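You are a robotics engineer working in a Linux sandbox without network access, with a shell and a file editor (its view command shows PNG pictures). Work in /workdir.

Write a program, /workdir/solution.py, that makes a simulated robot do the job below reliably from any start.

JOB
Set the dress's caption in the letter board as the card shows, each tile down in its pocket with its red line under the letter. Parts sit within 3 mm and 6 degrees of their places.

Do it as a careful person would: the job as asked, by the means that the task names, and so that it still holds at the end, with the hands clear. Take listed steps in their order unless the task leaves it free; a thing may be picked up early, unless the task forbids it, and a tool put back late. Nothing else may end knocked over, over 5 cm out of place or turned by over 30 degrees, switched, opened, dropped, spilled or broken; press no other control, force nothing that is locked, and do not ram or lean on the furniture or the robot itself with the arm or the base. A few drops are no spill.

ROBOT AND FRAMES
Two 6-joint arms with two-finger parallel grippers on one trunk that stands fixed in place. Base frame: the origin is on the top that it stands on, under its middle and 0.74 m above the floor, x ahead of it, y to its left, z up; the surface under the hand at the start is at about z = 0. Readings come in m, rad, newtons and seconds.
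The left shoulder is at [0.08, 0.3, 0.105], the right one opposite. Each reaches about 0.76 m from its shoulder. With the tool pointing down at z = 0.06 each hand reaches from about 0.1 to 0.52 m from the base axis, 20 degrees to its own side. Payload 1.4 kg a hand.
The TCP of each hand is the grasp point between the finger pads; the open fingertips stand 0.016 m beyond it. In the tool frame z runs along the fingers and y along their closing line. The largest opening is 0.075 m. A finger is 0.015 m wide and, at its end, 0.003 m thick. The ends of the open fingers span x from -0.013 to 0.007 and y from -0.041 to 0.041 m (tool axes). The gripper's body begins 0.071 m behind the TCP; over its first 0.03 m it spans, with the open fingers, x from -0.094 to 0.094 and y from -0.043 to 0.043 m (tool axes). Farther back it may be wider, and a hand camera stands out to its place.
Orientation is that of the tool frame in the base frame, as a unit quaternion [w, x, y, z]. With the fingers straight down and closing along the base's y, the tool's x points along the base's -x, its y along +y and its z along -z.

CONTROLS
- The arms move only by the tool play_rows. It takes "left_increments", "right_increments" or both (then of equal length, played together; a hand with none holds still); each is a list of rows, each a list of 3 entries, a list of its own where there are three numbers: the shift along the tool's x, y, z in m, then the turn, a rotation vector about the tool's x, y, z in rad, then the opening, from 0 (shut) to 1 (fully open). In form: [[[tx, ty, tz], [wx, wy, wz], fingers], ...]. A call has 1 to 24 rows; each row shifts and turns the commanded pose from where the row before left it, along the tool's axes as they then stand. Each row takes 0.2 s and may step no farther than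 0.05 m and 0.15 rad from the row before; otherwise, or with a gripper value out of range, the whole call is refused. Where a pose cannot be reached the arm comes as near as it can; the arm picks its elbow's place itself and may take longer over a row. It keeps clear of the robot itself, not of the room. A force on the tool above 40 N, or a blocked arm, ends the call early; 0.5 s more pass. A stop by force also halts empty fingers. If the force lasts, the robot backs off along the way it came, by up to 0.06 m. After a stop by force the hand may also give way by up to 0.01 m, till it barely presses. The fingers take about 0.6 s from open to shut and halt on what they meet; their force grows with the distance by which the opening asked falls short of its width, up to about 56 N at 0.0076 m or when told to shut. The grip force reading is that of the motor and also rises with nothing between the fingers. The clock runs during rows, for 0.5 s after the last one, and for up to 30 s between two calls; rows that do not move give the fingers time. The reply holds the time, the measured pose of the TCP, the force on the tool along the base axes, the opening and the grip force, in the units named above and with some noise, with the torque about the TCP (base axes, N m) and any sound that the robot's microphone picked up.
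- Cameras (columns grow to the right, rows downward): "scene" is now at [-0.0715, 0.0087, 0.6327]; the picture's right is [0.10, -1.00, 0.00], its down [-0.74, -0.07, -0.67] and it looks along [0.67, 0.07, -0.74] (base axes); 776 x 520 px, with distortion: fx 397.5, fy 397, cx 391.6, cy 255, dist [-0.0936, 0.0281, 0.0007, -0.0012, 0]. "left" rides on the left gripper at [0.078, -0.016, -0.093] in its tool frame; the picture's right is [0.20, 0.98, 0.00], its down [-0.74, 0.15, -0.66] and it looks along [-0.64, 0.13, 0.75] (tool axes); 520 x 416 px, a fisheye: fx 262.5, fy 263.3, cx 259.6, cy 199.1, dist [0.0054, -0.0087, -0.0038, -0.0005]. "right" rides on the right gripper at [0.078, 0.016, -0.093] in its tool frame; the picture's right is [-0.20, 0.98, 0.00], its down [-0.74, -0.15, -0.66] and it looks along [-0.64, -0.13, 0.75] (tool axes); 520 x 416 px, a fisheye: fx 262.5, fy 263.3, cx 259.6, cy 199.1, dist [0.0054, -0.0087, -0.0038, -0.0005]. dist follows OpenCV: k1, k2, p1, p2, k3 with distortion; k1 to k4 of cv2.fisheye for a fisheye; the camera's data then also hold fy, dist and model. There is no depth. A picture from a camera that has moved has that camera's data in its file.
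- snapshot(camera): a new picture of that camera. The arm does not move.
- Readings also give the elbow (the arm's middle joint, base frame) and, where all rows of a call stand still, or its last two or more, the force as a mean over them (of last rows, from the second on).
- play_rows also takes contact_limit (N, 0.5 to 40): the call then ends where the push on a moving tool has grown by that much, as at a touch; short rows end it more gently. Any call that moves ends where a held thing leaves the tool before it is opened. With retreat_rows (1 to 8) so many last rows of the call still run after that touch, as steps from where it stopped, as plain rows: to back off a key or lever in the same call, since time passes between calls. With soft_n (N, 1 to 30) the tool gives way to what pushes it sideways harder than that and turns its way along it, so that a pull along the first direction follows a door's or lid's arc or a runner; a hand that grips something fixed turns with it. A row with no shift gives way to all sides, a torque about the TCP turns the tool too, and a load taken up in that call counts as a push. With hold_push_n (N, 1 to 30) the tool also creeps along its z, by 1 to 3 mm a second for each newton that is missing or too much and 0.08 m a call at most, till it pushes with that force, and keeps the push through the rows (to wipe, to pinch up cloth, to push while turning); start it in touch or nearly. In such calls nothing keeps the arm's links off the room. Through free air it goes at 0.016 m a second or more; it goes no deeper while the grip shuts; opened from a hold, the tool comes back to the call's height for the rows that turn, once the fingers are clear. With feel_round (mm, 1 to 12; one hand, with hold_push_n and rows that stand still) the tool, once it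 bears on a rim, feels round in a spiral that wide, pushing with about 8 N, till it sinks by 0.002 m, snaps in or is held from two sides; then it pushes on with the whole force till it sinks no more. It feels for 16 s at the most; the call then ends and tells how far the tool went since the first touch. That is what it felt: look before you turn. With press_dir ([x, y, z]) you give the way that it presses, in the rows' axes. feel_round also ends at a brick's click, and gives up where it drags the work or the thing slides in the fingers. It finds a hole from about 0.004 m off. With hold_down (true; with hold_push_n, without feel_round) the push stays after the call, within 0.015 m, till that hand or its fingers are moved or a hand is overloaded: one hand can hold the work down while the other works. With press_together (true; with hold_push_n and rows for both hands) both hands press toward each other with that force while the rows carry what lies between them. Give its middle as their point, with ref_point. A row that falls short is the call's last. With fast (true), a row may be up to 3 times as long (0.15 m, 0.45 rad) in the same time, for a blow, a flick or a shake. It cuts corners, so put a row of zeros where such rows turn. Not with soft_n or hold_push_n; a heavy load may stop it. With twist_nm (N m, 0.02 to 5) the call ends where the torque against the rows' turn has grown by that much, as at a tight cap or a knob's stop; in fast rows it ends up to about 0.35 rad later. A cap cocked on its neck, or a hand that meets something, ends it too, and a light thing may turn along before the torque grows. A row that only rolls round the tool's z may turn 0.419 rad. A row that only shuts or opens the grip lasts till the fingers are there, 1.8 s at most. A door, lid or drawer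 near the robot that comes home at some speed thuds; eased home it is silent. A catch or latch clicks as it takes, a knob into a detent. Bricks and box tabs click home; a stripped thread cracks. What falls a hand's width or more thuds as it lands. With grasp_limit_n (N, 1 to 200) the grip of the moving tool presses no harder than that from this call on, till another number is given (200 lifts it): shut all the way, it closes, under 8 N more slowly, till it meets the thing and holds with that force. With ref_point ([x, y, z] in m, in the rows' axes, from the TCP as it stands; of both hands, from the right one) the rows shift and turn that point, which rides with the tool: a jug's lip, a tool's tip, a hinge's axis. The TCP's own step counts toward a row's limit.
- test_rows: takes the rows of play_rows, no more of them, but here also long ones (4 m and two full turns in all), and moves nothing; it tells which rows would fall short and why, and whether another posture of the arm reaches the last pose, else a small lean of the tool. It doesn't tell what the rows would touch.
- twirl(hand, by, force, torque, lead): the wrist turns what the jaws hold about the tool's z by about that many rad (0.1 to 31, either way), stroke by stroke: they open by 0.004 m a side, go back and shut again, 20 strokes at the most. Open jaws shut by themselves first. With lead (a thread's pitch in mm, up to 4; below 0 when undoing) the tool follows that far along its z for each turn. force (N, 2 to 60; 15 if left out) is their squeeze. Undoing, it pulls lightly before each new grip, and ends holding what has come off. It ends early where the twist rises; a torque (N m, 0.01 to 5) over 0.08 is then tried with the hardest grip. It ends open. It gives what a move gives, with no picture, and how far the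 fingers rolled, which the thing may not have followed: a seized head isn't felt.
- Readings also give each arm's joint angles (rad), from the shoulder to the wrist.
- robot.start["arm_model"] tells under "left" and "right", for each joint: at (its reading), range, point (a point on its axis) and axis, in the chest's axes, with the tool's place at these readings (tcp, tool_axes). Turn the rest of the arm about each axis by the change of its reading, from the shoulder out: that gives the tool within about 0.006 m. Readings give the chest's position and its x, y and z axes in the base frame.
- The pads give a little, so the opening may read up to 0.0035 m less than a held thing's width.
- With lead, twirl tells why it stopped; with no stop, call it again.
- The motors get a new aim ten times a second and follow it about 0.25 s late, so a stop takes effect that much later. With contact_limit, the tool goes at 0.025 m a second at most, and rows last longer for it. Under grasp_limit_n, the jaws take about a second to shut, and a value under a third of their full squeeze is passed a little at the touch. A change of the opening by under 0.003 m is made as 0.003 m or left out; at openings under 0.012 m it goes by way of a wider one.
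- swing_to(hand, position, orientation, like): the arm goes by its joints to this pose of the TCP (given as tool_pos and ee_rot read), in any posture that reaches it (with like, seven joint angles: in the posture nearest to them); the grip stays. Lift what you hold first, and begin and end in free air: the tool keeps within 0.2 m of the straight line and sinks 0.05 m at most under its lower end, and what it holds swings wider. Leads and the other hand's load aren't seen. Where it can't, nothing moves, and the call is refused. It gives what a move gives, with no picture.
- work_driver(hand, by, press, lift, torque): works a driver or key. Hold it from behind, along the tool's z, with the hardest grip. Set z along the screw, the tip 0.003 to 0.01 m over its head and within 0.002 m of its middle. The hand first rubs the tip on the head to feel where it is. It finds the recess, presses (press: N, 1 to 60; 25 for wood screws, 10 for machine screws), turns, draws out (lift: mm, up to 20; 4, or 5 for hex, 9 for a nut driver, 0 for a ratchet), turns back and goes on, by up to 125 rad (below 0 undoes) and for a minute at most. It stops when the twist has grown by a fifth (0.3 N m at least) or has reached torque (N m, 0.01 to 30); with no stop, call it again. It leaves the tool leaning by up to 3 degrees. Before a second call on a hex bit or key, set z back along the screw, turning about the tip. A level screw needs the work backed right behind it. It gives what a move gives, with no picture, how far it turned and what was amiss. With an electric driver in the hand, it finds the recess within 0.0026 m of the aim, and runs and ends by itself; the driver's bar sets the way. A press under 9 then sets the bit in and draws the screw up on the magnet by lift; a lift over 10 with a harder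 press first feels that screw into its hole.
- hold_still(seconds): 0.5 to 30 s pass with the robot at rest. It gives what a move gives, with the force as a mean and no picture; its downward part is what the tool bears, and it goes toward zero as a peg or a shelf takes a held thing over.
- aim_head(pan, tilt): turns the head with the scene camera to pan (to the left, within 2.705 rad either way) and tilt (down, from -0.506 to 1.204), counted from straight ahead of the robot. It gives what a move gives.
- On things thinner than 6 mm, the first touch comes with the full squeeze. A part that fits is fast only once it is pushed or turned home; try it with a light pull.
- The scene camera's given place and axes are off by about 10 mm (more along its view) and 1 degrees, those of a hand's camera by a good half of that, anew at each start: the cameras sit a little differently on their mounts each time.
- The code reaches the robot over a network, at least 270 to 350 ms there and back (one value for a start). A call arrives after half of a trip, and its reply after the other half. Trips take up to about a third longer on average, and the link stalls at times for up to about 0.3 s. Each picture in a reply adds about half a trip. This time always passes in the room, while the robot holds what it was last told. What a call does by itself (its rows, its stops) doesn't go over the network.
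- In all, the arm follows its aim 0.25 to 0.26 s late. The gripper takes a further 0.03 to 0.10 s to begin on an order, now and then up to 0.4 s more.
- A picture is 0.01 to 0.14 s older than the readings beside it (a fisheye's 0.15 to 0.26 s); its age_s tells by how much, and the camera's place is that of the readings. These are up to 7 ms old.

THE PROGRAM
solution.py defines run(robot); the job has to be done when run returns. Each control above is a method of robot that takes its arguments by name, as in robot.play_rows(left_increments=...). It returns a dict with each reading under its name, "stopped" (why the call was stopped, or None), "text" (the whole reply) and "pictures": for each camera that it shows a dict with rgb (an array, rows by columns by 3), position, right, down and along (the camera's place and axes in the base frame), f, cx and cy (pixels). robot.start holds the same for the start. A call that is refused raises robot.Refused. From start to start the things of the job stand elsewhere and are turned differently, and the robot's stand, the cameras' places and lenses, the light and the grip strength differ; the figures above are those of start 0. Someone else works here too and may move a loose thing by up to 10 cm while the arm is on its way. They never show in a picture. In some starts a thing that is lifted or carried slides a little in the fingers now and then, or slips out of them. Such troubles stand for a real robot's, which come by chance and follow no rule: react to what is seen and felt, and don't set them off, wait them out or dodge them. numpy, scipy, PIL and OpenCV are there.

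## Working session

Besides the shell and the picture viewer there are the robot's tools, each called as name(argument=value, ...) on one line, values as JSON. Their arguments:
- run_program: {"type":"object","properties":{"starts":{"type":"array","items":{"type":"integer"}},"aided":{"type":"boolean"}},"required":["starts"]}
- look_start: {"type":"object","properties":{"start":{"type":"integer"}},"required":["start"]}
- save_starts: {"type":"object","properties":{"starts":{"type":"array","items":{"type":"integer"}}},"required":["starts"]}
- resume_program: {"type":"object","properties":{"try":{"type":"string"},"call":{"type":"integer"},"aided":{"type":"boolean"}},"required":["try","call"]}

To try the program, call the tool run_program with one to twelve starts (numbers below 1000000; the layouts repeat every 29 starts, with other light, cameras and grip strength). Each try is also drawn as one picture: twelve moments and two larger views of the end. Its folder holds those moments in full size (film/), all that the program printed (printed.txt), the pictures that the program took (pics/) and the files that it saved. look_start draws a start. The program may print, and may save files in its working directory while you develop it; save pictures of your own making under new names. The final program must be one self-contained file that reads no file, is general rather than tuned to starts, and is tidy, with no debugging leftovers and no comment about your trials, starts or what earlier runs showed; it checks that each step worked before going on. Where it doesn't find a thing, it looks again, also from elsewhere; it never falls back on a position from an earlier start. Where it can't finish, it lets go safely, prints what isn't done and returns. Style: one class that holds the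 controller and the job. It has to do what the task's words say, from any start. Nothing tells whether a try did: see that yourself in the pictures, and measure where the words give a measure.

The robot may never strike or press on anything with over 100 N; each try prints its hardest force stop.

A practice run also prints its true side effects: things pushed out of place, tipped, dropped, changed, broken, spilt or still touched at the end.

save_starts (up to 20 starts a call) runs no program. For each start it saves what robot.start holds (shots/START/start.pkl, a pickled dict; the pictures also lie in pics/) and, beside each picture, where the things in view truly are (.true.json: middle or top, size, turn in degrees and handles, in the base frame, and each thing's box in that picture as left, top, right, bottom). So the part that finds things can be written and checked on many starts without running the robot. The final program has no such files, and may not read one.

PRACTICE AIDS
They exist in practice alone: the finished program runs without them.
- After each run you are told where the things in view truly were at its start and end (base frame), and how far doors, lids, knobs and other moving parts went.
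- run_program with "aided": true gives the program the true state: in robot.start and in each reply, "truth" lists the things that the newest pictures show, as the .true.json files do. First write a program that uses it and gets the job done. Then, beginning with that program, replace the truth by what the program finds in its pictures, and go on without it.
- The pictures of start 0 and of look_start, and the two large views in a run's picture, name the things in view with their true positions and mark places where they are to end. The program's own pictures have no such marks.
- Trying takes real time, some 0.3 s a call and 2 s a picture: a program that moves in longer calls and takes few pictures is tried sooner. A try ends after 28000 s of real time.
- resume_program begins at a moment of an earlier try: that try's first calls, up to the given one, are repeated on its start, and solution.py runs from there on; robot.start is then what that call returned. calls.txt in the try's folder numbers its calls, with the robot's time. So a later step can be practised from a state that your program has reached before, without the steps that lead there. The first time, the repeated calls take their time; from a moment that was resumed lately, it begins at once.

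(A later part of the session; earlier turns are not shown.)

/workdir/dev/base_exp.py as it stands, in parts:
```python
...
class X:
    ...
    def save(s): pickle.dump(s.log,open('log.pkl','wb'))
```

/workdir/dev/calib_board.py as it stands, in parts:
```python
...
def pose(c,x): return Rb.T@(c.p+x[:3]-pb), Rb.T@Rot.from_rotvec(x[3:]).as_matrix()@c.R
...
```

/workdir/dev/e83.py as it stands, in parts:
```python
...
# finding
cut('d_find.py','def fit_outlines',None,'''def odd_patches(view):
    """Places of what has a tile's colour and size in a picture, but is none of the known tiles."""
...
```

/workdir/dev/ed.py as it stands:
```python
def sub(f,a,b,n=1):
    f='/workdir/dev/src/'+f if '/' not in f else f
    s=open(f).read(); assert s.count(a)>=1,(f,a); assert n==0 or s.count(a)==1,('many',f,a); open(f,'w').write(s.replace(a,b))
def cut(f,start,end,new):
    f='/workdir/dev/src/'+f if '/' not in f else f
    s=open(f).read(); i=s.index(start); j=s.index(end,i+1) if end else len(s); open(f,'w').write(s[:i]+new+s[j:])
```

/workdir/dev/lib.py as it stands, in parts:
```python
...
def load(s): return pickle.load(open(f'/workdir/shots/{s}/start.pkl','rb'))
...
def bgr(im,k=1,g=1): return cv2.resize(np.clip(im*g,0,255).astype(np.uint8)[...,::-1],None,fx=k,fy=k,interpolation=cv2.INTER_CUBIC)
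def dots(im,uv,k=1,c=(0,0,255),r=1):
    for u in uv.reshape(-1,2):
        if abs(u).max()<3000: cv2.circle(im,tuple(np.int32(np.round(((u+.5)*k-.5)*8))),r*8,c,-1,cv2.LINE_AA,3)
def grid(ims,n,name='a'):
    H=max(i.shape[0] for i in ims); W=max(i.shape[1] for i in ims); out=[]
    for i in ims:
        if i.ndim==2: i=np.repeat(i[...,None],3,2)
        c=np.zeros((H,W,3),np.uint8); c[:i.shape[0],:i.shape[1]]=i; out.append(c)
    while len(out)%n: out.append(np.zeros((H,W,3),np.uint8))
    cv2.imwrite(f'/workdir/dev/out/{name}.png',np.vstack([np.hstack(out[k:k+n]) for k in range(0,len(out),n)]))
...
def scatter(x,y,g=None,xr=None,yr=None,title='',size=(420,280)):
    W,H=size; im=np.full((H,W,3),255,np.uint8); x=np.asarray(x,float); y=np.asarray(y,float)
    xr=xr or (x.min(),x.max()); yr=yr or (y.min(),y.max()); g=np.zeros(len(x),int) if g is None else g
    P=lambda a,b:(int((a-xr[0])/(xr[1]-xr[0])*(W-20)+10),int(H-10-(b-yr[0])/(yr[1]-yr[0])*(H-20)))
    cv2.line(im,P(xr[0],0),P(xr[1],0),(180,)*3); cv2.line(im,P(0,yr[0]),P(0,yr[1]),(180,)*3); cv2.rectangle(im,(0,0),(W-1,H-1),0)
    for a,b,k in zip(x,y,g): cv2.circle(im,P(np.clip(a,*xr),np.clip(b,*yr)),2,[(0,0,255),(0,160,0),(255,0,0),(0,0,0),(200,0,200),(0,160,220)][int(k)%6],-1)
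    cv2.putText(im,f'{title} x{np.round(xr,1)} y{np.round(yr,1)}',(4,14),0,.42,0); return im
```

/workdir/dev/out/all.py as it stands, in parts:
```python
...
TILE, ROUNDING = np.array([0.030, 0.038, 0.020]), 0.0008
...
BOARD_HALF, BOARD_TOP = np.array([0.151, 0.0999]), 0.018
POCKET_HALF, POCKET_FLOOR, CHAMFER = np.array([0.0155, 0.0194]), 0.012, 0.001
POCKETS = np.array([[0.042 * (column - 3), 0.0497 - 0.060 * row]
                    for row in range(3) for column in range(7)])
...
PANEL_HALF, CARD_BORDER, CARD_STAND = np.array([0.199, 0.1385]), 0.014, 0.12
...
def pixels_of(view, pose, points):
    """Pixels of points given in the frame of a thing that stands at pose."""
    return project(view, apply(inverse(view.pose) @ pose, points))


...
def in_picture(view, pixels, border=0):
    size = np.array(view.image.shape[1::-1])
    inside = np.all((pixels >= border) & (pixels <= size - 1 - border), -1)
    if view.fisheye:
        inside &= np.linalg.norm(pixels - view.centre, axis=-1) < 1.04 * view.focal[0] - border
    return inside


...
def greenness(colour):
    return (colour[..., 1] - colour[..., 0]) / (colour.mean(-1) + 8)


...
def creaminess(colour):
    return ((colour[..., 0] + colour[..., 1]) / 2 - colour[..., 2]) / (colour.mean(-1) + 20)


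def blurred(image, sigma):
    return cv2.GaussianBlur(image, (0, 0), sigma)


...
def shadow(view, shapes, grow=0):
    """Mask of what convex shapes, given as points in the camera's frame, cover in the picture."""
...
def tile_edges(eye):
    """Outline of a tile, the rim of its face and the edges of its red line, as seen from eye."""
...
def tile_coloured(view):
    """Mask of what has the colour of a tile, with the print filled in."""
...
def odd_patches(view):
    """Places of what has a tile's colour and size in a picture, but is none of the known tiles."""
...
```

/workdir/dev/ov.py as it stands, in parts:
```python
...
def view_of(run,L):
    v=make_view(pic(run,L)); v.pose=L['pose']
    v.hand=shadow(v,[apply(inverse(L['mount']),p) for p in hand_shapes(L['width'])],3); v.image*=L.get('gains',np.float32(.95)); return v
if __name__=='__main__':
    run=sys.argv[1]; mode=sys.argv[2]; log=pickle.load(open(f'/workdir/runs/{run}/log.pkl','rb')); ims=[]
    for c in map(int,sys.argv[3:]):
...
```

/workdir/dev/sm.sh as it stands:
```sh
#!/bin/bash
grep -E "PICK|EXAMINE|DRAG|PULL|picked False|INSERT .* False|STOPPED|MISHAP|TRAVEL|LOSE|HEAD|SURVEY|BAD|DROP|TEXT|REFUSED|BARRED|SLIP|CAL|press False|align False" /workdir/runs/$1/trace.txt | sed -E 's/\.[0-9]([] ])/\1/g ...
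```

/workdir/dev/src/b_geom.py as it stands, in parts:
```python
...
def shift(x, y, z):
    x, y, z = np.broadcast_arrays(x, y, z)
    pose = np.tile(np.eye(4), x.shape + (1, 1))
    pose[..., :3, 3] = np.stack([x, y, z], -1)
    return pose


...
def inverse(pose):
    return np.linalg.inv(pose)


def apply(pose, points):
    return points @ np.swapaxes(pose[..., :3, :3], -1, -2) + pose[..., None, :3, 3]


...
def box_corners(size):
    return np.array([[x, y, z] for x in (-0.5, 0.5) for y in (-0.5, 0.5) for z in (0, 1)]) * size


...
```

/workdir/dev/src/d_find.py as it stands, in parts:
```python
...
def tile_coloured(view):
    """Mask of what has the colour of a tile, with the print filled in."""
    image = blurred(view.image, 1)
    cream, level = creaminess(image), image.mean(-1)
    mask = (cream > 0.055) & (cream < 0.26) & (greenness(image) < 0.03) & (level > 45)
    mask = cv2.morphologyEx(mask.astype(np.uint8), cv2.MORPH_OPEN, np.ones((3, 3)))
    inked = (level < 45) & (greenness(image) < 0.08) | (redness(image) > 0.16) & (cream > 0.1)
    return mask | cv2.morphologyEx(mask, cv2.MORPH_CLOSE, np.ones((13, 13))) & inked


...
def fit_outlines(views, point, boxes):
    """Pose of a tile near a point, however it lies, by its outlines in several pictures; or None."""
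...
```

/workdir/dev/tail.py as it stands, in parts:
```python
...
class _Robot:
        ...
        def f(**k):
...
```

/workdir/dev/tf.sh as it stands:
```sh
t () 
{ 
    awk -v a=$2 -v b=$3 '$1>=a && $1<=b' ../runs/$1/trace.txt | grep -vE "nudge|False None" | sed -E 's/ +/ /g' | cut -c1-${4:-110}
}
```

run_program(starts=[203,204,213,216])

```text
start 203: the program ran to its end; ended at 4632 s after 2001 calls; force stops 1, the hardest at 44 N; side effects: none; picture: runs/041_start203/film.png
truly, at the start (base frame, m): letter board middle [0.48, 0.0, 0.01], turned -90.0 degrees; letter tile middle [0.317, 0.064, 0.01], turned -92.0 degrees; letter tile middle [0.467, -0.334, 0.01], turned 106.0 degrees; letter tile middle [0.428, -0.226, 0.01], turned 10.0 degrees; letter tile middle [0.442, 0.334, 0.01], turned 153.0 degrees; letter tile middle [0.445, -0.398, 0.01], turned -42.0 degrees; letter tile middle [0.422, 0.428, 0.01], turned -55.0 degrees; letter tile middle [0.27, 0.154, 0.01], turned 35.0 degrees; letter tile middle [0.327, -0.011, 0.01], turned 143.0 degrees; letter tile middle [0.483, 0.266, 0.01], turned -24.0 degrees; letter tile middle [0.418, 0.202, 0.01], turned 124.0 degrees; letter tile middle [0.615, -0.286, 0.01], turned -35.0 degrees; letter tile middle [0.576, -0.375, 0.01], turned -124.0 degrees; letter tile middle [0.536, -0.278, 0.01], turned -11.0 degrees; letter tile middle [0.261, -0.254, 0.01], turned -78.0 degrees; letter tile middle [0.644, 0.111, 0.01], turned -12.0 degrees
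truly, at the end (base frame, m): letter board middle [0.48, 0.0, 0.01], turned -90.0 degrees; letter tile middle [0.53, 0.0, 0.022], turned -90.0 degrees; letter tile middle [0.529, -0.041, 0.022], turned -90.0 degrees; letter tile middle [0.349, 0.212, 0.01], turned 16.0 degrees; letter tile middle [0.412, 0.206, 0.015], turned -100.0 degrees; letter tile middle [0.319, 0.151, 0.015], turned 62.0 degrees; letter tile middle [0.354, -0.23, 0.019], turned -157.0 degrees; letter tile middle [0.47, 0.126, 0.022], turned -90.0 degrees; letter tile middle [0.47, 0.084, 0.022], turned -90.0 degrees; letter tile middle [0.469, 0.042, 0.022], turned -90.0 degrees; letter tile middle [0.47, -0.001, 0.022], turned -90.0 degrees; letter tile middle [0.47, -0.042, 0.022], turned -90.0 degrees; letter tile middle [0.576, -0.375, 0.01], turned -124.0 degrees; letter tile middle [0.536, -0.278, 0.01], turned -11.0 degrees; letter tile middle [0.41, 0.042, 0.022], turned -90.0 degrees; letter tile middle [0.403, 0.245, 0.015], turned -33.0 degrees
CAPPED
filled 9 calls 2001 cpu 396 wall 3123 {'head': 21, 'survey': 33, 'pick': 27, 'in': 9, 'slip': 5, 'nogo': 6, 'unfit': 18, 'rest': 12, 'lose': 19, 'drop': 6, 'down': 15, 'examine': 99, 'nopick': 12, 'notin': 3, 'stop': 3, 'mishap': 6, 'text': 1, 'barred': 1}

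start 204: the program ran to its end; ended at 3383 s after 1438 calls; force stops 0; side effects: none; picture: runs/041_start204/film.png
truly, at the start (base frame, m): letter board middle [0.426, 0.054, 0.01], turned -91.0 degrees; letter tile middle [0.316, 0.28, 0.01], turned -175.0 degrees; letter tile middle [0.266, -0.041, 0.01], turned 126.0 degrees; letter tile middle [0.335, -0.145, 0.01], turned 89.0 degrees; letter tile middle [0.214, 0.181, 0.01], turned -108.0 degrees; letter tile middle [0.519, -0.172, 0.01], turned 103.0 degrees; letter tile middle [0.361, 0.384, 0.01], turned -24.0 degrees; letter tile middle [0.212, 0.059, 0.01], turned 16.0 degrees; letter tile middle [0.458, 0.411, 0.01], turned -131.0 degrees; letter tile middle [0.534, 0.244, 0.01], turned -169.0 degrees; letter tile middle [0.566, 0.032, 0.01], turned -32.0 degrees; letter tile middle [0.179, -0.37, 0.01], turned 167.0 degrees; letter tile middle [0.519, -0.237, 0.01], turned -69.0 degrees; letter tile middle [0.572, -0.077, 0.01], turned -92.0 degrees; letter tile middle [0.508, 0.305, 0.01], turned -61.0 degrees; letter tile middle [0.322, -0.29, 0.01], turned -115.0 degrees
truly, at the end (base frame, m): letter board middle [0.426, 0.054, 0.01], turned -91.0 degrees; letter tile middle [0.475, 0.053, 0.022], turned -90.0 degrees; letter tile middle [0.476, 0.012, 0.022], turned -90.0 degrees; letter tile middle [0.477, 0.096, 0.022], turned -91.0 degrees; letter tile middle [0.477, 0.18, 0.022], turned -89.0 degrees; letter tile middle [0.417, 0.096, 0.022], turned -90.0 degrees; letter tile middle [0.475, -0.031, 0.022], turned -90.0 degrees; letter tile middle [0.417, 0.18, 0.022], turned -89.0 degrees; letter tile middle [0.417, 0.138, 0.022], turned -90.0 degrees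; letter tile middle [0.477, 0.137, 0.022], turned -90.0 degrees; letter tile middle [0.416, 0.054, 0.022], turned -90.0 degrees; letter tile middle [0.416, 0.012, 0.022], turned -91.0 degrees; letter tile middle [0.358, 0.181, 0.022], turned -90.0 degrees; letter tile middle [0.356, 0.096, 0.022], turned -91.0 degrees; letter tile middle [0.357, 0.138, 0.022], turned -90.0 degrees; letter tile middle [0.356, 0.013, 0.022], turned -90.0 degrees
filled 17 calls 1438 cpu 260 wall 2419 {'head': 1, 'survey': 13, 'pick': 39, 'in': 17, 'slip': 7, 'nogo': 7, 'unfit': 10, 'rest': 7, 'lose': 18, 'drop': 7, 'notin': 7, 'examine': 15, 'mishap': 1, 'nopick': 2, 'down': 15, 'text': 1, 'barred': 1, 'inspect': 1}

start 213: the program crashed; ended at 1805 s after 765 calls; force stops 0; side effects: none; picture: runs/041_start213/film.png
truly, at the start (base frame, m): letter board middle [0.424, -0.031, 0.01], turned -94.0 degrees; letter tile middle [0.188, 0.273, 0.01], turned -160.0 degrees; letter tile middle [0.262, -0.177, 0.01], turned -18.0 degrees; letter tile middle [0.443, -0.291, 0.01], turned -115.0 degrees; letter tile middle [0.578, 0.023, 0.01], turned 112.0 degrees; letter tile middle [0.184, -0.032, 0.01], turned 52.0 degrees; letter tile middle [0.42, 0.244, 0.01], turned 162.0 degrees; letter tile middle [0.201, 0.131, 0.01], turned 105.0 degrees; letter tile middle [0.263, 0.362, 0.01], turned 66.0 degrees; letter tile middle [0.478, 0.166, 0.01], turned -168.0 degrees; letter tile middle [0.354, 0.18, 0.01], turned 10.0 degrees; letter tile middle [0.226, -0.377, 0.01], turned -27.0 degrees; letter tile middle [0.212, -0.11, 0.01], turned -27.0 degrees; letter tile middle [0.607, -0.335, 0.01], turned 163.0 degrees; letter tile middle [0.144, -0.133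, 0.01], turned 171.0 degrees; letter tile middle [0.582, 0.34, 0.01], turned -151.0 degrees
truly, at the end (base frame, m): letter board middle [0.424, -0.031, 0.01], turned -94.0 degrees; letter tile middle [0.361, -0.235, 0.01], turned -180.0 degrees; letter tile middle [0.471, -0.077, 0.022], turned -93.0 degrees; letter tile middle [0.476, 0.008, 0.022], turned -93.0 degrees; letter tile middle [0.473, -0.034, 0.022], turned -94.0 degrees; letter tile middle [0.479, 0.05, 0.022], turned -93.0 degrees; letter tile middle [0.42, 0.244, 0.01], turned 162.0 degrees; letter tile middle [0.201, 0.131, 0.01], turned 105.0 degrees; letter tile middle [0.263, 0.362, 0.01], turned 66.0 degrees; letter tile middle [0.2, 0.245, 0.019], turned -90.0 degrees; letter tile middle [0.354, 0.18, 0.01], turned 10.0 degrees; letter tile middle [0.224, -0.377, 0.01], turned -23.0 degrees; letter tile middle [0.212, -0.11, 0.01], turned -27.0 degrees; letter tile middle [0.607, -0.335, 0.01], turned 163.0 degrees; letter tile middle [0.144, -0.133, 0.01], turned 171.0 degrees; letter tile middle [0.582, 0.34, 0.01], turned -151.0 degrees
filled 4 calls 765 cpu 164 wall 1230 {'head': 5, 'survey': 8, 'lose': 10, 'nopick': 3, 'pick': 14, 'in': 4, 'down': 7, 'slip': 3, 'nogo': 3, 'unfit': 7, 'rest': 3, 'drop': 3, 'notin': 3, 'examine': 15}
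Traceback (most recent call last):
  File "solution.py", line 1936, in run
    try: J.run()
         ~~~~~^^
  File "solution.py", line 1841, in run
    self.set_caption()
    ~~~~~~~~~~~~~~~~^^
  File "solution.py", line 1831, in set_caption
    plan.act(plan)
    ~~~~~~~~^^^^^^
  File "solution.py", line 1797, in move_tile
    if not self.pick(plan):
           ~~~~~~~~~^^^^^^
  File "solution.py", line 1889, in new
    r=old(s,*a,**k)
  File "solution.py", line 1527, in pick
    if self.straddle(arm, tile, grasp) and self.grab(arm, tile):
       ~~~~~~~~~~~~~^^^^^^^^^^^^^^^^^^
  File "solution.py", line 1543, in straddle
    fit = follow_tile(view, tile.pose, view.hidden, 0.6 * sigma, tile.printed, -1 if lift else 0.004)
  File "solution.py", line 1900, in follow_tile
    _FT[0]=r=_ft(view,pose,*a,**k); _LOG[-1].setdefault('fits',[]).append(r.pose)
             ~~~^^^^^^^^^^^^^^^^^^
  File "solution.py", line 715, in follow_tile
    fit = fit_tile(view, pose @ twist(step), hidden, 2 * sigma, printed, lowest)
  File "solution.py", line 694, in fit_tile
    fit = fit_model(view, pose, model, sigma, radii, hidden, (0, 0, TILE[2]), start)
  File "solution.py", line 475, in fit_model
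    pixels, normal, found, visible = find_edges(view, relative, edges, radius, hidden)
                                     ~~~~~~~~~~^^^^^^^^^^^^^^^^^^^^^^^^^^^^^^^^^^^^^^^
  File "solution.py", line 439, in find_edges
    colour = np.mean([sample(view.image, lines + k * along[:, None]) for k in (-1, 0, 1)], 0)
                      ~~~~~~^^^^^^^^^^^^^^^^^^^^^^^^^^^^^^^^^^^^^^^^
  File "solution.py", line 319, in sample
    grid = np.clip(pixels, -1e4, 1e4).astype(np.float32).reshape(len(pixels), -1, 2)
ValueError: cannot reshape array of size 0 into shape (0,newaxis,2)

start 216: the program ran to its end; ended at 4478 s after 2001 calls; force stops 0; side effects: cb tile12 is still touched; picture: runs/041_start216/film.png
truly, at the start (base frame, m): letter board middle [0.417, -0.025, 0.01], turned 4.0 degrees; letter tile middle [0.46, 0.136, 0.01], turned 118.0 degrees; letter tile middle [0.423, -0.249, 0.01], turned 41.0 degrees; letter tile middle [0.533, -0.207, 0.01], turned 149.0 degrees; letter tile middle [0.27, 0.18, 0.01], turned -21.0 degrees; letter tile middle [0.459, -0.316, 0.01], turned 25.0 degrees; letter tile middle [0.43, 0.246, 0.01], turned 7.0 degrees; letter tile middle [0.62, 0.089, 0.01], turned -129.0 degrees; letter tile middle [0.208, 0.233, 0.01], turned -144.0 degrees; letter tile middle [0.681, 0.217, 0.01], turned 22.0 degrees; letter tile middle [0.508, 0.362, 0.01], turned -20.0 degrees; letter tile middle [0.271, -0.23, 0.01], turned 4.0 degrees; letter tile middle [0.535, -0.466, 0.01], turned 62.0 degrees; letter tile middle [0.582, -0.295, 0.01], turned 68.0 degrees; letter tile middle [0.215, -0.434, 0.01], turned 135.0 degrees; letter tile middle [0.241, 0.347, 0.01], turned 51.0 degrees
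truly, at the end (base frame, m): 
CAPPED
filled 13 calls 2001 cpu 383 wall 3162 {'head': 6, 'survey': 31, 'pick': 43, 'down': 24, 'in': 13, 'nopick': 5, 'slip': 7, 'nogo': 7, 'unfit': 24, 'rest': 10, 'lose': 26, 'drop': 7, 'notin': 6, 'examine': 55, 'mishap': 6, 'noalign': 4}
```

```bash
cd /workdir/dev; ./sm.sh 041_start203 96 | grep -vE "INSERT|TRAVEL|DROPPED|CAL|HEAD" | sed -E 's/SURVEY ([0-9]+ [0-9]+ of [0-9]+).*/SURVEY \1/' | awk '/EXAMINE /{e=$0;next} /EXAMINED/{print e" => "$3" "$4" "$5" "$6" "$7" "$8" "$9" "$10" "$11" "$12;next} {print}' | sed -n 1,95p
```

```text
 109 SURVEY 56 17 of 17
 109 PICK V [320 63 -1] left q1 tilt30 -> 3 cost 0.8
 132 PICK E [ 465 -335 -0] right q0 tilt-20 -> 4 cost 0.4
 160 PICK L [ 432 -227 -1] right q0 tilt0 -> [295 -85] cost 1.5
 173 SLIP L [ 382 -156 43] board [156 -98]
 175 LOSE L [ 381 -156 42]
 231 EXAMINE [ 338 -180 24] => 1 [ 342 -175 9] up [-0 -0 -1] 
 251 EXAMINE [ 91 -225 24] => 0         
 258 SURVEY 82 15 of 15
 258 PICK * [ 342 -175 19] left q7 tilt-130 -> [359 250] cost 6.8
 282 LOSE * [355 245 17]
 295 EXAMINE [358 240 24] => 0         
 299 SURVEY 16 14 of 15
 299 PICK S [421 201 -0] left q2 tilt0 -> [415 215] cost 1.3
 304 picked False 0.0577 
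 309 EXAMINE [362 243 24] => 0         
 323 EXAMINE [455 356 24] => 0         
 329 EXAMINE [476 297 24] => 0         
 336 SURVEY 27 14 of 15
 336 PICK S [420 202 0] left q3 tilt0 -> [415 215] cost 1.3
 340 picked False 0.0496 
 345 EXAMINE [358 236 24] => 0         
 352 SURVEY 7 14 of 15
 352 PICK S [421 202 -1] left q2 tilt10 -> [415 215] cost 1.4
 356 picked False 0.0577 
 361 EXAMINE [363 238 24] => 0         
 368 SURVEY 7 14 of 15
 368 PICK S [420 201 -1] left q3 tilt-10 -> [415 215] cost 1.4
 373 picked False 0.0503 
 378 EXAMINE [357 238 24] => 0         
 392 SURVEY 14 14 of 15
 392 PICK S [419 203 -0] left q3 tilt10 -> [415 215] cost 1.5
 414 EXAMINE [360 242 24] => 0         
 428 EXAMINE [410 242 24] => 0         
 431 SURVEY 17 14 of 15
 431 PICK S [415 215 -0] left q0 tilt20 -> 10 cost 0.2
 455 EXAMINE [360 232 24] => 0         
 468 SURVEY 13 13 of 14
 468 PICK E [485 266 0] left q0 tilt15 -> 9 cost 0.1
 473 picked False 0.0585 
 478 EXAMINE [699 244 24] => 0         
 486 SURVEY 8 13 of 14
 486 PICK T [423 429 -0] left q0 tilt0 -> [325 95] cost 1.5
 499 SLIP T [429 354 42] board [-354 -53]
 501 LOSE T [428 354 42]
 512 EXAMINE [353 254 24] => 0         
 517 EXAMINE [368 373 24] => 0         
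 521 EXAMINE [422 463 24] => 0         
 528 EXAMINE [347 553 24] => 0         
 535 SURVEY 33 12 of 14
 535 PICK S [ 613 -288 -0] right q1 tilt35 -> 11 cost 1.8
 563 EXAMINE [ 738 -208 24] => 0         
 570 SURVEY 7 11 of 13
 570 PICK E [484 267 -0] left q1 tilt15 -> 9 cost 0.3
 598 EXAMINE [366 237 24] => 0         
 606 EXAMINE [387 347 24] => 1 [376 368 8] up [-0 0 -1]  
 624 SURVEY 26 11 of 12
 624 PICK * [376 369 18] left q7 tilt-130 -> [359 250] cost 6.8
 642 LOSE * [352 210 34]
 655 EXAMINE [357 245 24] => 0         
 658 EXAMINE [321 181 24] => 0         
 661 SURVEY 13 10 of 12
 661 PICK E [ 444 -401 -0] right q0 tilt0 -> [295 -85] cost 1.5
 667 picked False 0.0577 
 672 PICK V [444 334 -1] left q2 tilt-5 -> 0 cost 0.3
 687 SLIP V [508 157 45] board [-155 23]
 689 LOSE V [512 161 43]
 703 EXAMINE [366 238 24] => 0         
 710 EXAMINE [504 220 24] => 0         
 717 EXAMINE [371 346 24] => 0         
 721 EXAMINE [444 363 24] => 0         
 725 EXAMINE [348 168 24] => 0         
 744 SURVEY 54 9 of 12
 744 PICK E [ 443 -399 -0] right q1 tilt0 -> [325 -85] cost 1.4
 750 picked False 0.05 
 755 PICK E [ 443 -399 -2] right q3 tilt-20 -> [325 -85] cost 1.5
 773 EXAMINE [ 460 -372 24] => 0         
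 779 EXAMINE [330 -54 24] => 0         
 785 SURVEY 12 9 of 12
 785 PICK E [324 -84 -0] left q2 tilt-15 -> 1 cost 0.1
 806 STOPPED stopped in row 14 (left hand): the held thing left the tool; the commanded pose is 
 807 STOPPED stopped (left hand): the held thing left the tool; the commanded pose is now the me
 807 MISHAP
 809 LOSE E [531 83 45]
 816 EXAMINE [304 24 24] => 0         
 823 EXAMINE [511 213 24] => 0         
 830 EXAMINE [344 -23 24] => 0         
 840 EXAMINE [302 -34 24] => 0         
 847 EXAMINE [ 305 -113 24] => 0         
 871 LOSE E [498 92 31]
 855 EXAMINE [349 159 24] => 0         
 871 SURVEY 61 9 of 12
 871 PICK E [524 72 17] left q0 tilt20 -> [505 215] cost 1.2
 885 SLIP E [520 152 46] board [-152 37]
 887 LOSE E [521 151 47]
```

```bash
cd /workdir/dev; cat > r28.py <<'EOF'
from ov import *
def full(run,L,nxt=None):
    v=view_of(run,L); seats=[L['board']@shift(*POCKETS[p],POCKET_FLOOR) for p in L['filled']]
    card=box_corners([*2*(PANEL_HALF+CARD_BORDER),0]); tl=L['tiles']+(nxt['tiles'] if nxt else [])
    v.hidden=v.hand|shadow(v,[apply(inverse(v.pose)@L['card'],card)],2)
    v.explained=v.hidden|shadow(v,[apply(inverse(v.pose)@P,box_corners(TILE)) for P in seats+tl],3)
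    v.boxes=[(P,TILE) for P in seats+L['tiles']]+[(L['board'],[*2*BOARD_HALF,BOARD_TOP])]; v.call=L['call']; return v
def crop(v,c,P=None,k=2):
    p=pixels_of(v,np.eye(4),np.array([c]))[0]; im=bgr(v.image,k,.9); m=tile_coloured(v)*200; m=np.where(v.explained>0,80,m).astype(np.uint8); m=cv2.resize(m,None,fx=k,fy=k,interpolation=0)
    if P is not None: dots(im,pixels_of(v,P,tile_edges((inverse(P)@v.pose)[:3,3])[:,:3]),k,(255,0,0),1)
    out=np.vstack([cv2.getRectSubPix(x,(200,150),tuple(map(float,p*k))) for x in (im,np.repeat(m[...,None],3,2))]); cv2.putText(out,str(v.call),(2,14),0,.5,(0,0,255)); return out
if __name__=='__main__':
    run=sys.argv[1]; log=pickle.load(open(f'/workdir/runs/{run}/log.pkl','rb')); ims=[]
    for a in sys.argv[2:]:
        c0,c1,x,y=map(int,a.split(',')); V=[full(run,L) for L in log if c0<=L['call']<=c1]; c=np.array([x,y,24])/1e3
        for v in V: print(v.call,[(p*1e3).round() for p in odd_patches(v) if np.linalg.norm(p-c)<.06]); ims.append(crop(v,c))
    grid(ims,6)
EOF
python r28.py 041_start203 283,299,358,240 324,336,476,297 446,468,360,232
```

```text
283 [array([360., 245.,  24.])]
286 [array([363., 243.,  24.])]
291 [array([350., 240.,  24.])]
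295 [array([360., 234.,  24.])]
299 [array([347., 251.,  24.])]
326 []
329 []
332 []
336 []
446 []
450 []
452 []
455 []
460 [array([358., 230.,  24.])]
464 [array([362., 250.,  24.])]
468 [array([348., 242.,  24.])]
```

View /workdir/dev/out/a.png

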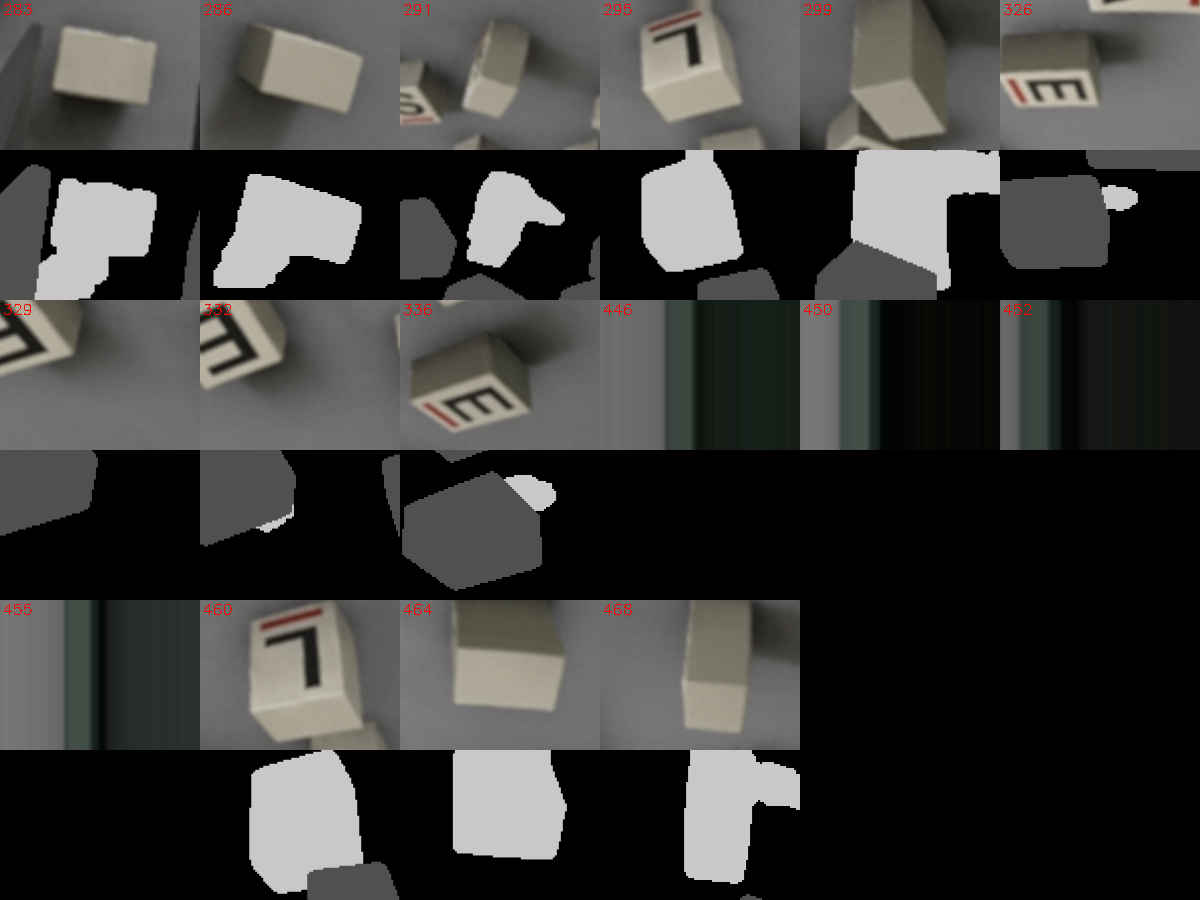

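```bash
cd /workdir/dev; cat > r29.py <<'EOF'
from r28 import *
rng=np.random.default_rng(0); D=[]
runs=sorted(os.path.basename(r) for r in glob.glob('/workdir/runs/040_*')+glob.glob('/workdir/runs/033_*') if not r.endswith('66'))
for ri,run in enumerate(runs):
    log=pickle.load(open(f'/workdir/runs/{run}/log.pkl','rb')); log=[l for l in log if l['call']>130 and l['grip'] is None and len(l['tiles'])>4]
    for L in log[::max(len(log)//9,1)]:
        v=full(run,L); near=[P for P in L['tiles'] if .12<np.linalg.norm(P[:3,3]-v.pose[:3,3])<.3 and v.pose[2,3]>.5*np.linalg.norm(P[:3,3]-v.pose[:3,3])]
        if not near: continue
        sh=shadow(v,[apply(inverse(v.pose)@P,box_corners(TILE)) for P in near]); face=shadow(v,[apply(inverse(v.pose)@P,box_corners(TILE*[1,1,0])+[0,0,.02]) for P in near],2)
        brd=shadow(v,[apply(inverse(v.pose)@L['board'],box_corners([*2*BOARD_HALF,BOARD_TOP]))],8)
        yy,xx=np.mgrid[:416,:520]; ok=in_picture(v,np.stack([xx,yy],-1),10)&(cv2.dilate(v.hidden,np.ones((15,15)))==0)
        ins=(cv2.erode(sh,np.ones((11,11)))>0)&(face==0)&ok; out=(cv2.dilate(sh,np.ones((45,45)))>0)&(cv2.dilate(v.explained,np.ones((11,11)))==0)&(brd==0)&ok
        im=blurred(v.image,1)
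        for lab,m in ((1,ins),(0,out)):
            c=im[m]
            if len(c): c=c[rng.integers(len(c),size=min(len(c)//10+1,400))]; D.append(np.column_stack([c,np.full(len(c),lab),np.full(len(c),ri)]))
D=np.concatenate(D); np.save('out/col.npy',D); c=D[:,:3]; lev=c.mean(1); cr=creaminess(c); g=greenness(c)
for a,b in ((20,35),(35,50),(50,65),(65,80),(80,100),(100,130),(130,170),(170,300)):
    m=(lev>=a)&(lev<b); f=lambda x,l,q:np.percentile(x[m&(D[:,3]==l)],q).round(3) if (m&(D[:,3]==l)).sum()>5 else None
    print(a,b,(m&(D[:,3]==1)).sum(),(m&(D[:,3]==0)).sum(),'tile',f(cr,1,[2,10,50,98]),'table',f(cr,0,[50,90,98]),'green',f(g,1,[2,50,98]),f(g,0,[2,50,98]))
i=rng.permutation(len(D))[:9000]
grid([scatter(lev[i],cr[i],D[i,3],(0,260),(-.08,.3),'cream',(620,400)),scatter(g[i],cr[i],D[i,3],(-.12,.08),(-.08,.3),'g',(620,400))],2)
EOF
python r29.py
```

```text
20 35 3 20 tile None table [0.06  0.078 0.089] green None [-0.068 -0.023 -0.005]
35 50 216 228 tile [0.111 0.125 0.145 0.178] table [0.067 0.085 0.1  ] green [-0.058 -0.018  0.001] [-0.057 -0.018  0.013]
50 65 1413 1905 tile [0.101 0.119 0.148 0.172] table [0.055 0.081 0.092] green [-0.053 -0.022  0.001] [-0.044 -0.015  0.014]
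65 80 3635 4166 tile [0.098 0.111 0.137 0.168] table [0.033 0.058 0.077] green [-0.058 -0.028 -0.002] [-0.033 -0.009  0.015]
80 100 4035 9071 tile [0.083 0.103 0.121 0.155] table [0.016 0.034 0.048] green [-0.06  -0.037 -0.008] [-0.026 -0.005  0.014]
100 130 4265 27174 tile [0.003 0.09  0.112 0.14 ] table [0.002 0.016 0.027] green [-0.061 -0.042 -0.002] [-0.02  -0.003  0.012]
130 170 4373 22512 tile [0.069 0.079 0.097 0.122] table [-0.007  0.002  0.009] green [-0.053 -0.036 -0.02 ] [-0.012  0.     0.012]
170 300 1310 1666 tile [0.063 0.072 0.085 0.103] table [-0.016 -0.007 -0.001] green [-0.046 -0.033 -0.016] [-0.006  0.005  0.016]
```

View /workdir/dev/out/a.png

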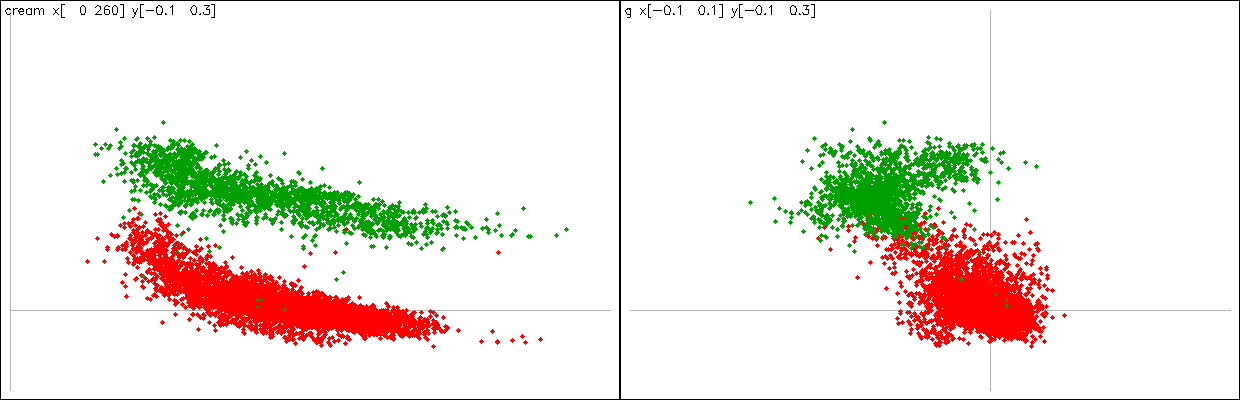

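```bash
cd /workdir/dev; python - <<'EOF'
from ed import *
sub('d_find.py','''    mask = (cream > 0.055) & (cream < 0.26) & (greenness(image) < 0.03) & (level > 45)
''','''    mask = (cream > 0.005 + 5.6 / (level + 1)) & (cream < 0.24) & (greenness(image) < 0.03) & (level > 40)
''')
sub('d_find.py','''    """Mask of what has the colour of a tile, with the print filled in."""''','''    """Mask of what has the colour of a tile, with the print filled in; in the shade the table too is warmer."""''')
EOF
cat > r30.py <<'EOF'
from r28 import *
import re
def exams(run):
    T=open(f'/workdir/runs/{run}/trace.txt').read().split('\n'); out=[]
    for l in T:
        if ' EXAMINE ' in l: a=int(l.split()[0]); p=np.array(list(map(float,re.findall(r'-?\d+\.\d',l))))/1e3
        if ' EXAMINED ' in l: out.append((a,int(l.split()[0]),p,l.split()[2]))
    return out
if __name__=='__main__':
  ims=[]
  for run in sys.argv[1:]:
    log=pickle.load(open(f'/workdir/runs/{run}/log.pkl','rb')); n=0
    for a,b,p,res in exams(run):
        Ls=[L for L in log if a<L['call']<=b]
        if len(Ls)<3: n+=1; continue
        V=[full(run,L) for L in Ls]; pl=[q for v in V for q in odd_patches(v) if np.linalg.norm(q-p)<.05]
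        P=fit_outlines(V,np.median(pl,0),V[-1].boxes) if len(pl)>1 else None
        print(run[4:],a,len(V),(p*1e3).round()[:2],'was',res,len(pl),None if P is None else (((P@shift(0,0,.01))[:3,3]*1e3).round(),P[2,:3].round(1)))
    print('short',n)
EOF
python r30.py 041_start203 | head -40 & python r30.py 041_start213 > out/t.txt; wait; cat out/t.txt
```

```text
start203 231 5 [ 339. -180.] was 1 5 (array([ 343., -176.,   10.]), array([-0., -0., -1.]))
start203 309 4 [363. 244.] was 0 4 (array([360., 239.,  18.]), array([0., 1., 0.]))
start203 378 4 [358. 238.] was 0 4 (array([360., 239.,  19.]), array([-0. ,  1. ,  0.1]))
start203 414 4 [360. 243.] was 0 4 (array([360., 239.,  18.]), array([-0. ,  1. ,  0.1]))
start203 455 3 [360. 232.] was 0 3 (array([361., 238.,  18.]), array([ 0.,  1., -0.]))
start203 606 5 [387. 347.] was 1 5 (array([376., 368.,  10.]), array([-0.,  0., -1.]))
start203 725 5 [348. 168.] was 0 5 (array([331., 173.,  10.]), array([-0., -0., -1.]))
start203 855 4 [349. 160.] was 0 3 (array([331., 173.,   9.]), array([-0., -0., -1.]))
start203 909 5 [499. 204.] was 1 5 (array([503., 190.,  11.]), array([-0.1, -0. , -1. ]))
start203 945 3 [366. 238.] was 0 3 (array([364., 238.,  19.]), array([-0.,  1.,  0.]))
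start203 1027 5 [319. 238.] was 0 5 (array([319., 235.,  15.]), array([-1., -0.,  0.]))
start203 1147 5 [526.  45.] was 0 5 (array([519.,  43.,  33.]), array([ 1., -0., -0.]))
start203 1250 5 [308. 222.] was 1 8 (array([320., 235.,  15.]), array([-1.,  0., -0.]))
start203 1293 5 [500. 239.] was 1 5 (array([518., 234.,   9.]), array([ 0., -0., -1.]))
start203 1354 5 [322. 208.] was 1 10 None
start203 1375 5 [533.  43.] was 1 5 (array([519.,  44.,  32.]), array([ 1. , -0. , -0.1]))
start203 1391 5 [312. 264.] was 1 5 (array([322., 249.,  10.]), array([-0.1,  0. , -1. ]))
start203 1454 5 [216. 263.] was 0 9 (array([186., 252.,   9.]), array([ 0.,  0., -1.]))
start203 1485 5 [185. 243.] was 1 4 (array([187., 252.,   9.]), array([ 0.,  0., -1.]))
start203 1532 5 [ 360. -222.] was 0 5 (array([ 356., -231.,   18.]), array([-0.,  1., -0.]))
start203 1558 5 [248. 228.] was 0 5 None
start203 1608 5 [254. 244.] was 1 5 None
start203 1627 5 [370. 238.] was 1 5 (array([375., 249.,  14.]), array([ 1., -0.,  0.]))
start203 1737 5 [260. 245.] was 1 5 (array([249., 239.,  18.]), array([-0.,  1.,  0.]))
start203 1755 3 [411. 226.] was 0 3 (array([414., 208.,  14.]), array([-1., -0.,  0.]))
start203 1807 5 [407. 213.] was 1 5 (array([414., 207.,  14.]), array([-1., -0.,  0.]))
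start203 1825 5 [324. 168.] was 0 5 (array([321., 151.,  15.]), array([ 1., -0.,  0.]))
start203 1880 5 [311. 176.] was 1 5 (array([321., 150.,  15.]), array([ 1.,  0., -0.]))
start203 1906 5 [244. 272.] was 0 0 None
start203 1956 5 [389. 254.] was 1 5 (array([405., 246.,  15.]), array([ 1. ,  0. , -0.1]))
short 69
start213 297 5 [ 91. 367.] was 0 0 None
start213 363 5 [559. -96.] was 1 5 (array([578., -99.,  11.]), array([-0.1, -0. , -1. ]))
start213 407 5 [ 348. -222.] was 1 5 (array([ 353., -228.,   15.]), array([-1. , -0. , -0.1]))
start213 424 3 [ 336. -380.] was 0 3 (array([ 339., -403.,   10.]), array([ 0. , -0.1, -1. ]))
start213 473 5 [ 329. -384.] was 1 5 (array([ 339., -402.,   11.]), array([ 0.1, -0. , -1. ]))
start213 532 5 [ 353. -240.] was 1 5 (array([ 354., -233.,   15.]), array([ 1., -0.,  0.]))
start213 656 5 [430. 206.] was 1 5 (array([431., 203.,   9.]), array([ 0.,  0., -1.]))
start213 708 5 [200. 246.] was 1 5 (array([202., 247.,  18.]), array([ 0.,  1., -0.]))
start213 735 5 [ 89. 356.] was 0 0 None
short 6
```

```bash
cd /workdir/dev; . ./tf.sh; for r in 213 204 216; do echo == $r; grep -E "PICK \*|SLIP|picked False|LOSE \*|STOP|MISH|DROPPED|BARR" ../runs/041_start$r/trace.txt | sed -E 's/\.[0-9]([] ])/\1/g; s/ +/ /g; s/ inc-?0 / /' | cut -c1-70 | paste - - | column -t -s$'\t' | head -34; done; t 041_start213 436 460 100
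```

```text
== 213
== 204
== 216
 440 look r board False LOST None 
 440 EXAMINED 0
 440 SURVEY 42 14 of 15 U:0.96(579,344,1) D:0.99(200,130,-2) T:0.99(417,246,-2) 6:0.99(341,302,-3) R
 440 PICK * [ 358.7 -235.3 14.3] right q6 tilt-40 inc0 w38 -> [ 349.7 -250.0] cost 0.7
 444 look r board True 0.66 57 [-2.9 -0.3 -0.2 0.1 -0.5 -0.0]
 446 look r board True 0.43 48 [ 1.4 2.5 -0.8 -0.1 -0.6 -0.1]
 446 tile clear 0.74 55 [ 0.0 0.0 -0.4 2.9 -0.1 1.7]
 448 look r board False None 
 448 tile clear 0.79 31 [ 0.7 -0.2 1.7 1.4 -0.5 -0.9]
 451 look r board True 0.76 59 [-1.5 -0.8 -0.3 -0.1 -0.5 -0.1]
 451 tile clear 0.86 55 [ 0.6 -0.1 -0.3 0.0 -0.4 0.1]
 451 picked True 0.0374 [ 0.4 -0.1 1.3 0.0 -0.8 0.1]
 454 look r board False None 
 454 tile clear 0.81 52 [-0.1 -0.1 0.3 0.0 0.0 0.1]
 457 LOSE * [ 234.9 -265.4 1.1]
 458 look r board False None 
 458 PUT DOWNbash: column: command not found
bash: column: command not found
bash: column: command not found
```

```bash
cd /workdir/dev; . ./tf.sh; for r in 213 204 216; do echo == $r; grep -E "PICK \*|SLIP|picked False|LOSE \*|STOP|MISH|BARR" ../runs/041_start$r/trace.txt | sed -E 's/\.[0-9]([] ])/\1/g; s/ +/ /g; s/ inc-?0 / /; s/ board.*//; s/ cost//' | cut -c1-66 | paste -sd';' | cut -c1-2300; done
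```

```text
== 213
 125 picked False 0.0581 ; 208 picked False 0.0583 ; 231 SLIP V [ 235 -393 91]; 351 SLIP V [ 526 -101 42]; 379 PICK * [578 -97 20] right q6 tilt-140 w38 -> [ 359 -250] 7.1; 397 LOSE * [ 353 -234 16]; 440 PICK * [ 358 -235 14] right q6 tilt-40 w38 -> [ 349 -250] 0.7; 457 LOSE * [ 234 -265 1]; 498 PICK * [ 339 -402 20] right q7 tilt-130 w30 -> [ 359 -250] 6.; 501 picked False 0.0506 ; 505 PICK * [ 339 -402 20] right q6 tilt140 w38 -> [ 359 -250] 7.0; 522 LOSE * [ 354 -234 17]; 550 PICK * [ 355 -242 14] right q6 tilt60 w38 -> [ 366 -250] 1.5; 567 LOSE * [ 356 -234 4]; 638 SLIP E [457 120 44]; 683 PICK * [430 203 19] left q7 tilt-140 w30 -> [359 250] 7.1; 700 LOSE * [205 245 21]; 752 PICK * [211 247 17] left q4 tilt-100 w38 -> [367 250] 4.2
== 204
 200 SLIP V [327 116 44]; 280 PICK * [289 166 14] right q0 tilt-40 w38 -> [ 354 -250] 1.1; 294 MISHAP; 294 LOSE * [283 161 16]; 296 picked False 0.0581 ; 328 PICK * [290 166 14] right q4 tilt-50 w38 -> [ 351 -250] 1.1; 349 LOSE * [ 236 -295 6]; 420 SLIP L [453 67 45]; 476 SLIP S [532 24 46]; 528 PICK * [589 -0 21] right q6 tilt-140 w38 -> [ 359 -250] 7.1; 550 LOSE * [ 353 -234 15]; 577 PICK * [ 358 -235 14] right q4 tilt-50 w38 -> [ 351 -250] 1.1; 593 LOSE * [ 236 -205 4]; 661 SLIP S [434 206 44]; 708 PICK * [448 260 19] left q6 tilt-130 w38 -> [359 250] 6.9; 725 LOSE * [324 275 13]; 761 PICK * [327 276 14] left q6 tilt50 w38 -> [368 250] 1.1; 779 LOSE * [356 275 1]; 868 SLIP V [460 115 45]; 896 PICK * [481 164 38] left q6 tilt-130 w38 -> [359 250] 6.7; 912 LOSE * [354 274 13]; 937 PICK * [356 275 15] left q4 tilt60 w38 -> [366 250] 1.5; 954 LOSE * [354 275 3];1018 SLIP 2 [ 370 -100 45];1053 PICK * [ 360 -165 19] left q7 tilt-130 w30 -> [359 250] 6.7;1074 LOSE * [330 276 29];1100 PICK * [294 287 18] left q7 tilt-40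 w30 -> [349 250] 0.8;1119 LOSE * [236 275 1];1196 SLIP D [321 125 44];1224 PICK * [264 85 15] left q6 tilt-40 w38 -> [349 250] 0.9;1241 LOSE * [235 275 2];1318 BARRED;1318 picked False 0.0442 
== 216
 162 picked False 0.0584 ; 175 SLIP T [489 131 45]; 256 picked False 0.0502 ; 330 SLIP E [463 -9 51]; 403 MISHAP; 412 MISHAP; 421 MISHAP; 430 MISHAP; 435 SLIP E [478 -27 66]; 506 PICK * [499 -34 42] right q6 tilt-140 w38 -> [ 359 -250] 7.5; 528 LOSE * [ 353 -233 21]; 573 PICK * [ 343 -218 19] right q5 tilt-130 w30 -> [ 359 -250] 6.; 595 LOSE * [ 354 -236 18]; 620 PICK * [564 117 20] left q6 tilt-130 w38 -> [359 250] 6.7; 645 LOSE * [356 244 14]; 677 PICK * [ 346 -216 17] right q2 tilt49 w38 -> [ 362 -250] 1.3; 698 LOSE * [ 355 -235 2]; 724 PICK * [356 240 22] left q6 tilt140 w38 -> [359 250] 7.0; 745 LOSE * [353 246 15]; 780 PICK * [ 359 -234 19] right q7 tilt-130 w30 -> [ 359 -250] 6.; 800 LOSE * [ 355 -235 17]; 823 PICK * [352 249 19] left q6 tilt-130 w38 -> [359 250] 6.7; 842 LOSE * [355 245 13]; 876 PICK * [ 355 -233 17] right q7 tilt-50 w30 -> [ 351 -250] 1.1; 894 LOSE * [ 235 -265 4]; 909 PICK * [354 241 21] left q6 tilt-130 w38 -> [359 250] 6.7; 930 LOSE * [355 246 13]; 970 SLIP E [421 80 43];1074 SLIP S [492 130 44];1138 PICK * [577 133 18] left q7 tilt-130 w30 -> [356 250] 7.0;1141 picked False 0.0502 ;1154 PICK * [577 133 18] left q7 tilt-130 w30 -> [356 250] 7.2;1172 LOSE * [354 245 16];1220 PICK * [357 247 18] left q3 tilt49 w30 -> [362 250] 1.1;1239 LOSE * [356 245 1];1333 picked False 0.0584 ;1403 SLIP E [401 -13 46];1480 MISHAP;1572 SLIP E [ 457 -124 46];1629 PICK * [381 134 14] left q4 tilt-40 w38 -> [349 250] 0.7;1642 MISHAP;1642 LOSE * [392 120 1];1644 picked False 0.0584 ;1678 PICK * [ 473 -217 19] right q6 tilt-130 w38 -> [ 359 -250] 6.;1698 LOSE * [ 353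 -235 14];1722 PICK * [419 140 19] left q6 tilt-140 w38 -> [356 250] 7.4;1741 LOSE * [356 245 20];1766 PICK * [381 133 15] left q4 tilt-50 w38 -> [351 250] 1.7;1783 LOSE * [235 334 4];1799 PICK * [ 356 -235 13] right q6 tilt-50 w38 -> [ 351 -250] 1.1;1818 LOSE * [ 236 -265 2];1819 PICK * [358 243 22] left q6 tilt140 w38 -> [359 250] 7.2;1842 LOSE * [355 244 16]
```

```bash
cd /workdir/dev; . ./tf.sh; t 041_start213 117 126 100 | cut -c1-100; t 041_start213 203 209; echo; t 041_start203 300 304;  t 041_start203 337 340; echo;  t 041_start204 285 296; echo; t 041_start216 395 413
```

```text
 120 look l board True 0.74 109 [-1.4 -3.2 -2.8 -0.8 0.5 0.2]
 120 SURVEY 67 18 of 17 E:0.98(463,154,15) D:0.99(206,131,-1) 2:0.99(203,-462,0) 5:0.98(608,-335,0) 
 120 PICK E [462.6 154.0 15.2] left q2 tilt5 inc0 w38 -> [505.0 245.0] cost 1.2
 125 look l board True 0.94 174 [ 0.0 -0.4 -2.5 -0.5 0.3 -0.3]
 125 LOSE E [462.6 154.0 15.2]
 125 picked False 0.0581 
 125 PICK L [ 443.9 -294.0 -1.7] right q2 tilt25 inc0 w38 -> 2 cost 0.4
 208 look r board False LOST 0.80 183 [-1.5 2.2 1.9 0.1 0.6 -0.2]
 208 picked False 0.0583 

 304 look l board False LOST 0.79 79 [-1.2 -1.3 0.3 -0.4 0.1 -0.4]
 304 picked False 0.0577 
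 340 look l board False LOST 0.75 157 [ 1.4 -0.6 0.1 -0.3 -0.1 0.1]
 340 picked False 0.0496 

 288 look r board True 0.55 114 [-2.0 1.0 1.8 -0.2 0.9 0.2]
 290 look r board False None 
 290 tile found 0.67 43 [ 0.9 1.1 -0.4 1.0 -0.3 0.9]
 292 look r board False None 
 292 tile found 0.48 23 [ 1.3 1.2 7.6 4.4 -8.4 1.3]
 294 MISHAP
 294 LOSE * [283.9 161.4 16.8]
 296 look r board True 0.43 66 [-1.3 0.9 1.8 -0.2 0.7 0.1]
 296 picked False 0.0581 

 395 look r board True 0.79 104 [-0.2 0.3 -0.2 0.0 0.1 -0.0]
 395 tile clear 0.86 100 [-0.4 -0.6 0.4 -0.1 1.0 0.0]
 395 picked True 0.0373 [ 0.2 -0.6 0.4 -0.1 0.7 0.0]
 399 look r board True 0.76 144 [-0.9 1.0 1.2 0.3 -0.3 -0.2]
 399 tile clear 0.87 101 [-0.7 -0.6 0.1 -0.1 1.2 0.1]
 403 MISHAP
 404 look r board True 0.75 137 [ 0.4 0.2 0.7 0.1 -0.1 -0.3]
 404 tile clear 0.78 91 [-0.3 -0.6 0.7 -0.1 0.6 0.1]
 404 align False
 408 look r board True 0.73 141 [-0.2 0.4 0.0 -0.1 -0.2 -0.0]
 408 tile clear 0.86 100 [-0.6 -0.7 -0.2 -0.2 2.0 0.1]
 412 MISHAP
 413 look r board True 0.71 135 [ 0.6 -0.1 0.7 0.1 0.0 -0.2]
 413 tile clear 0.81 94 [-0.6 -0.7 0.2 -0.1 2.4 0.1]
 413 align False
```

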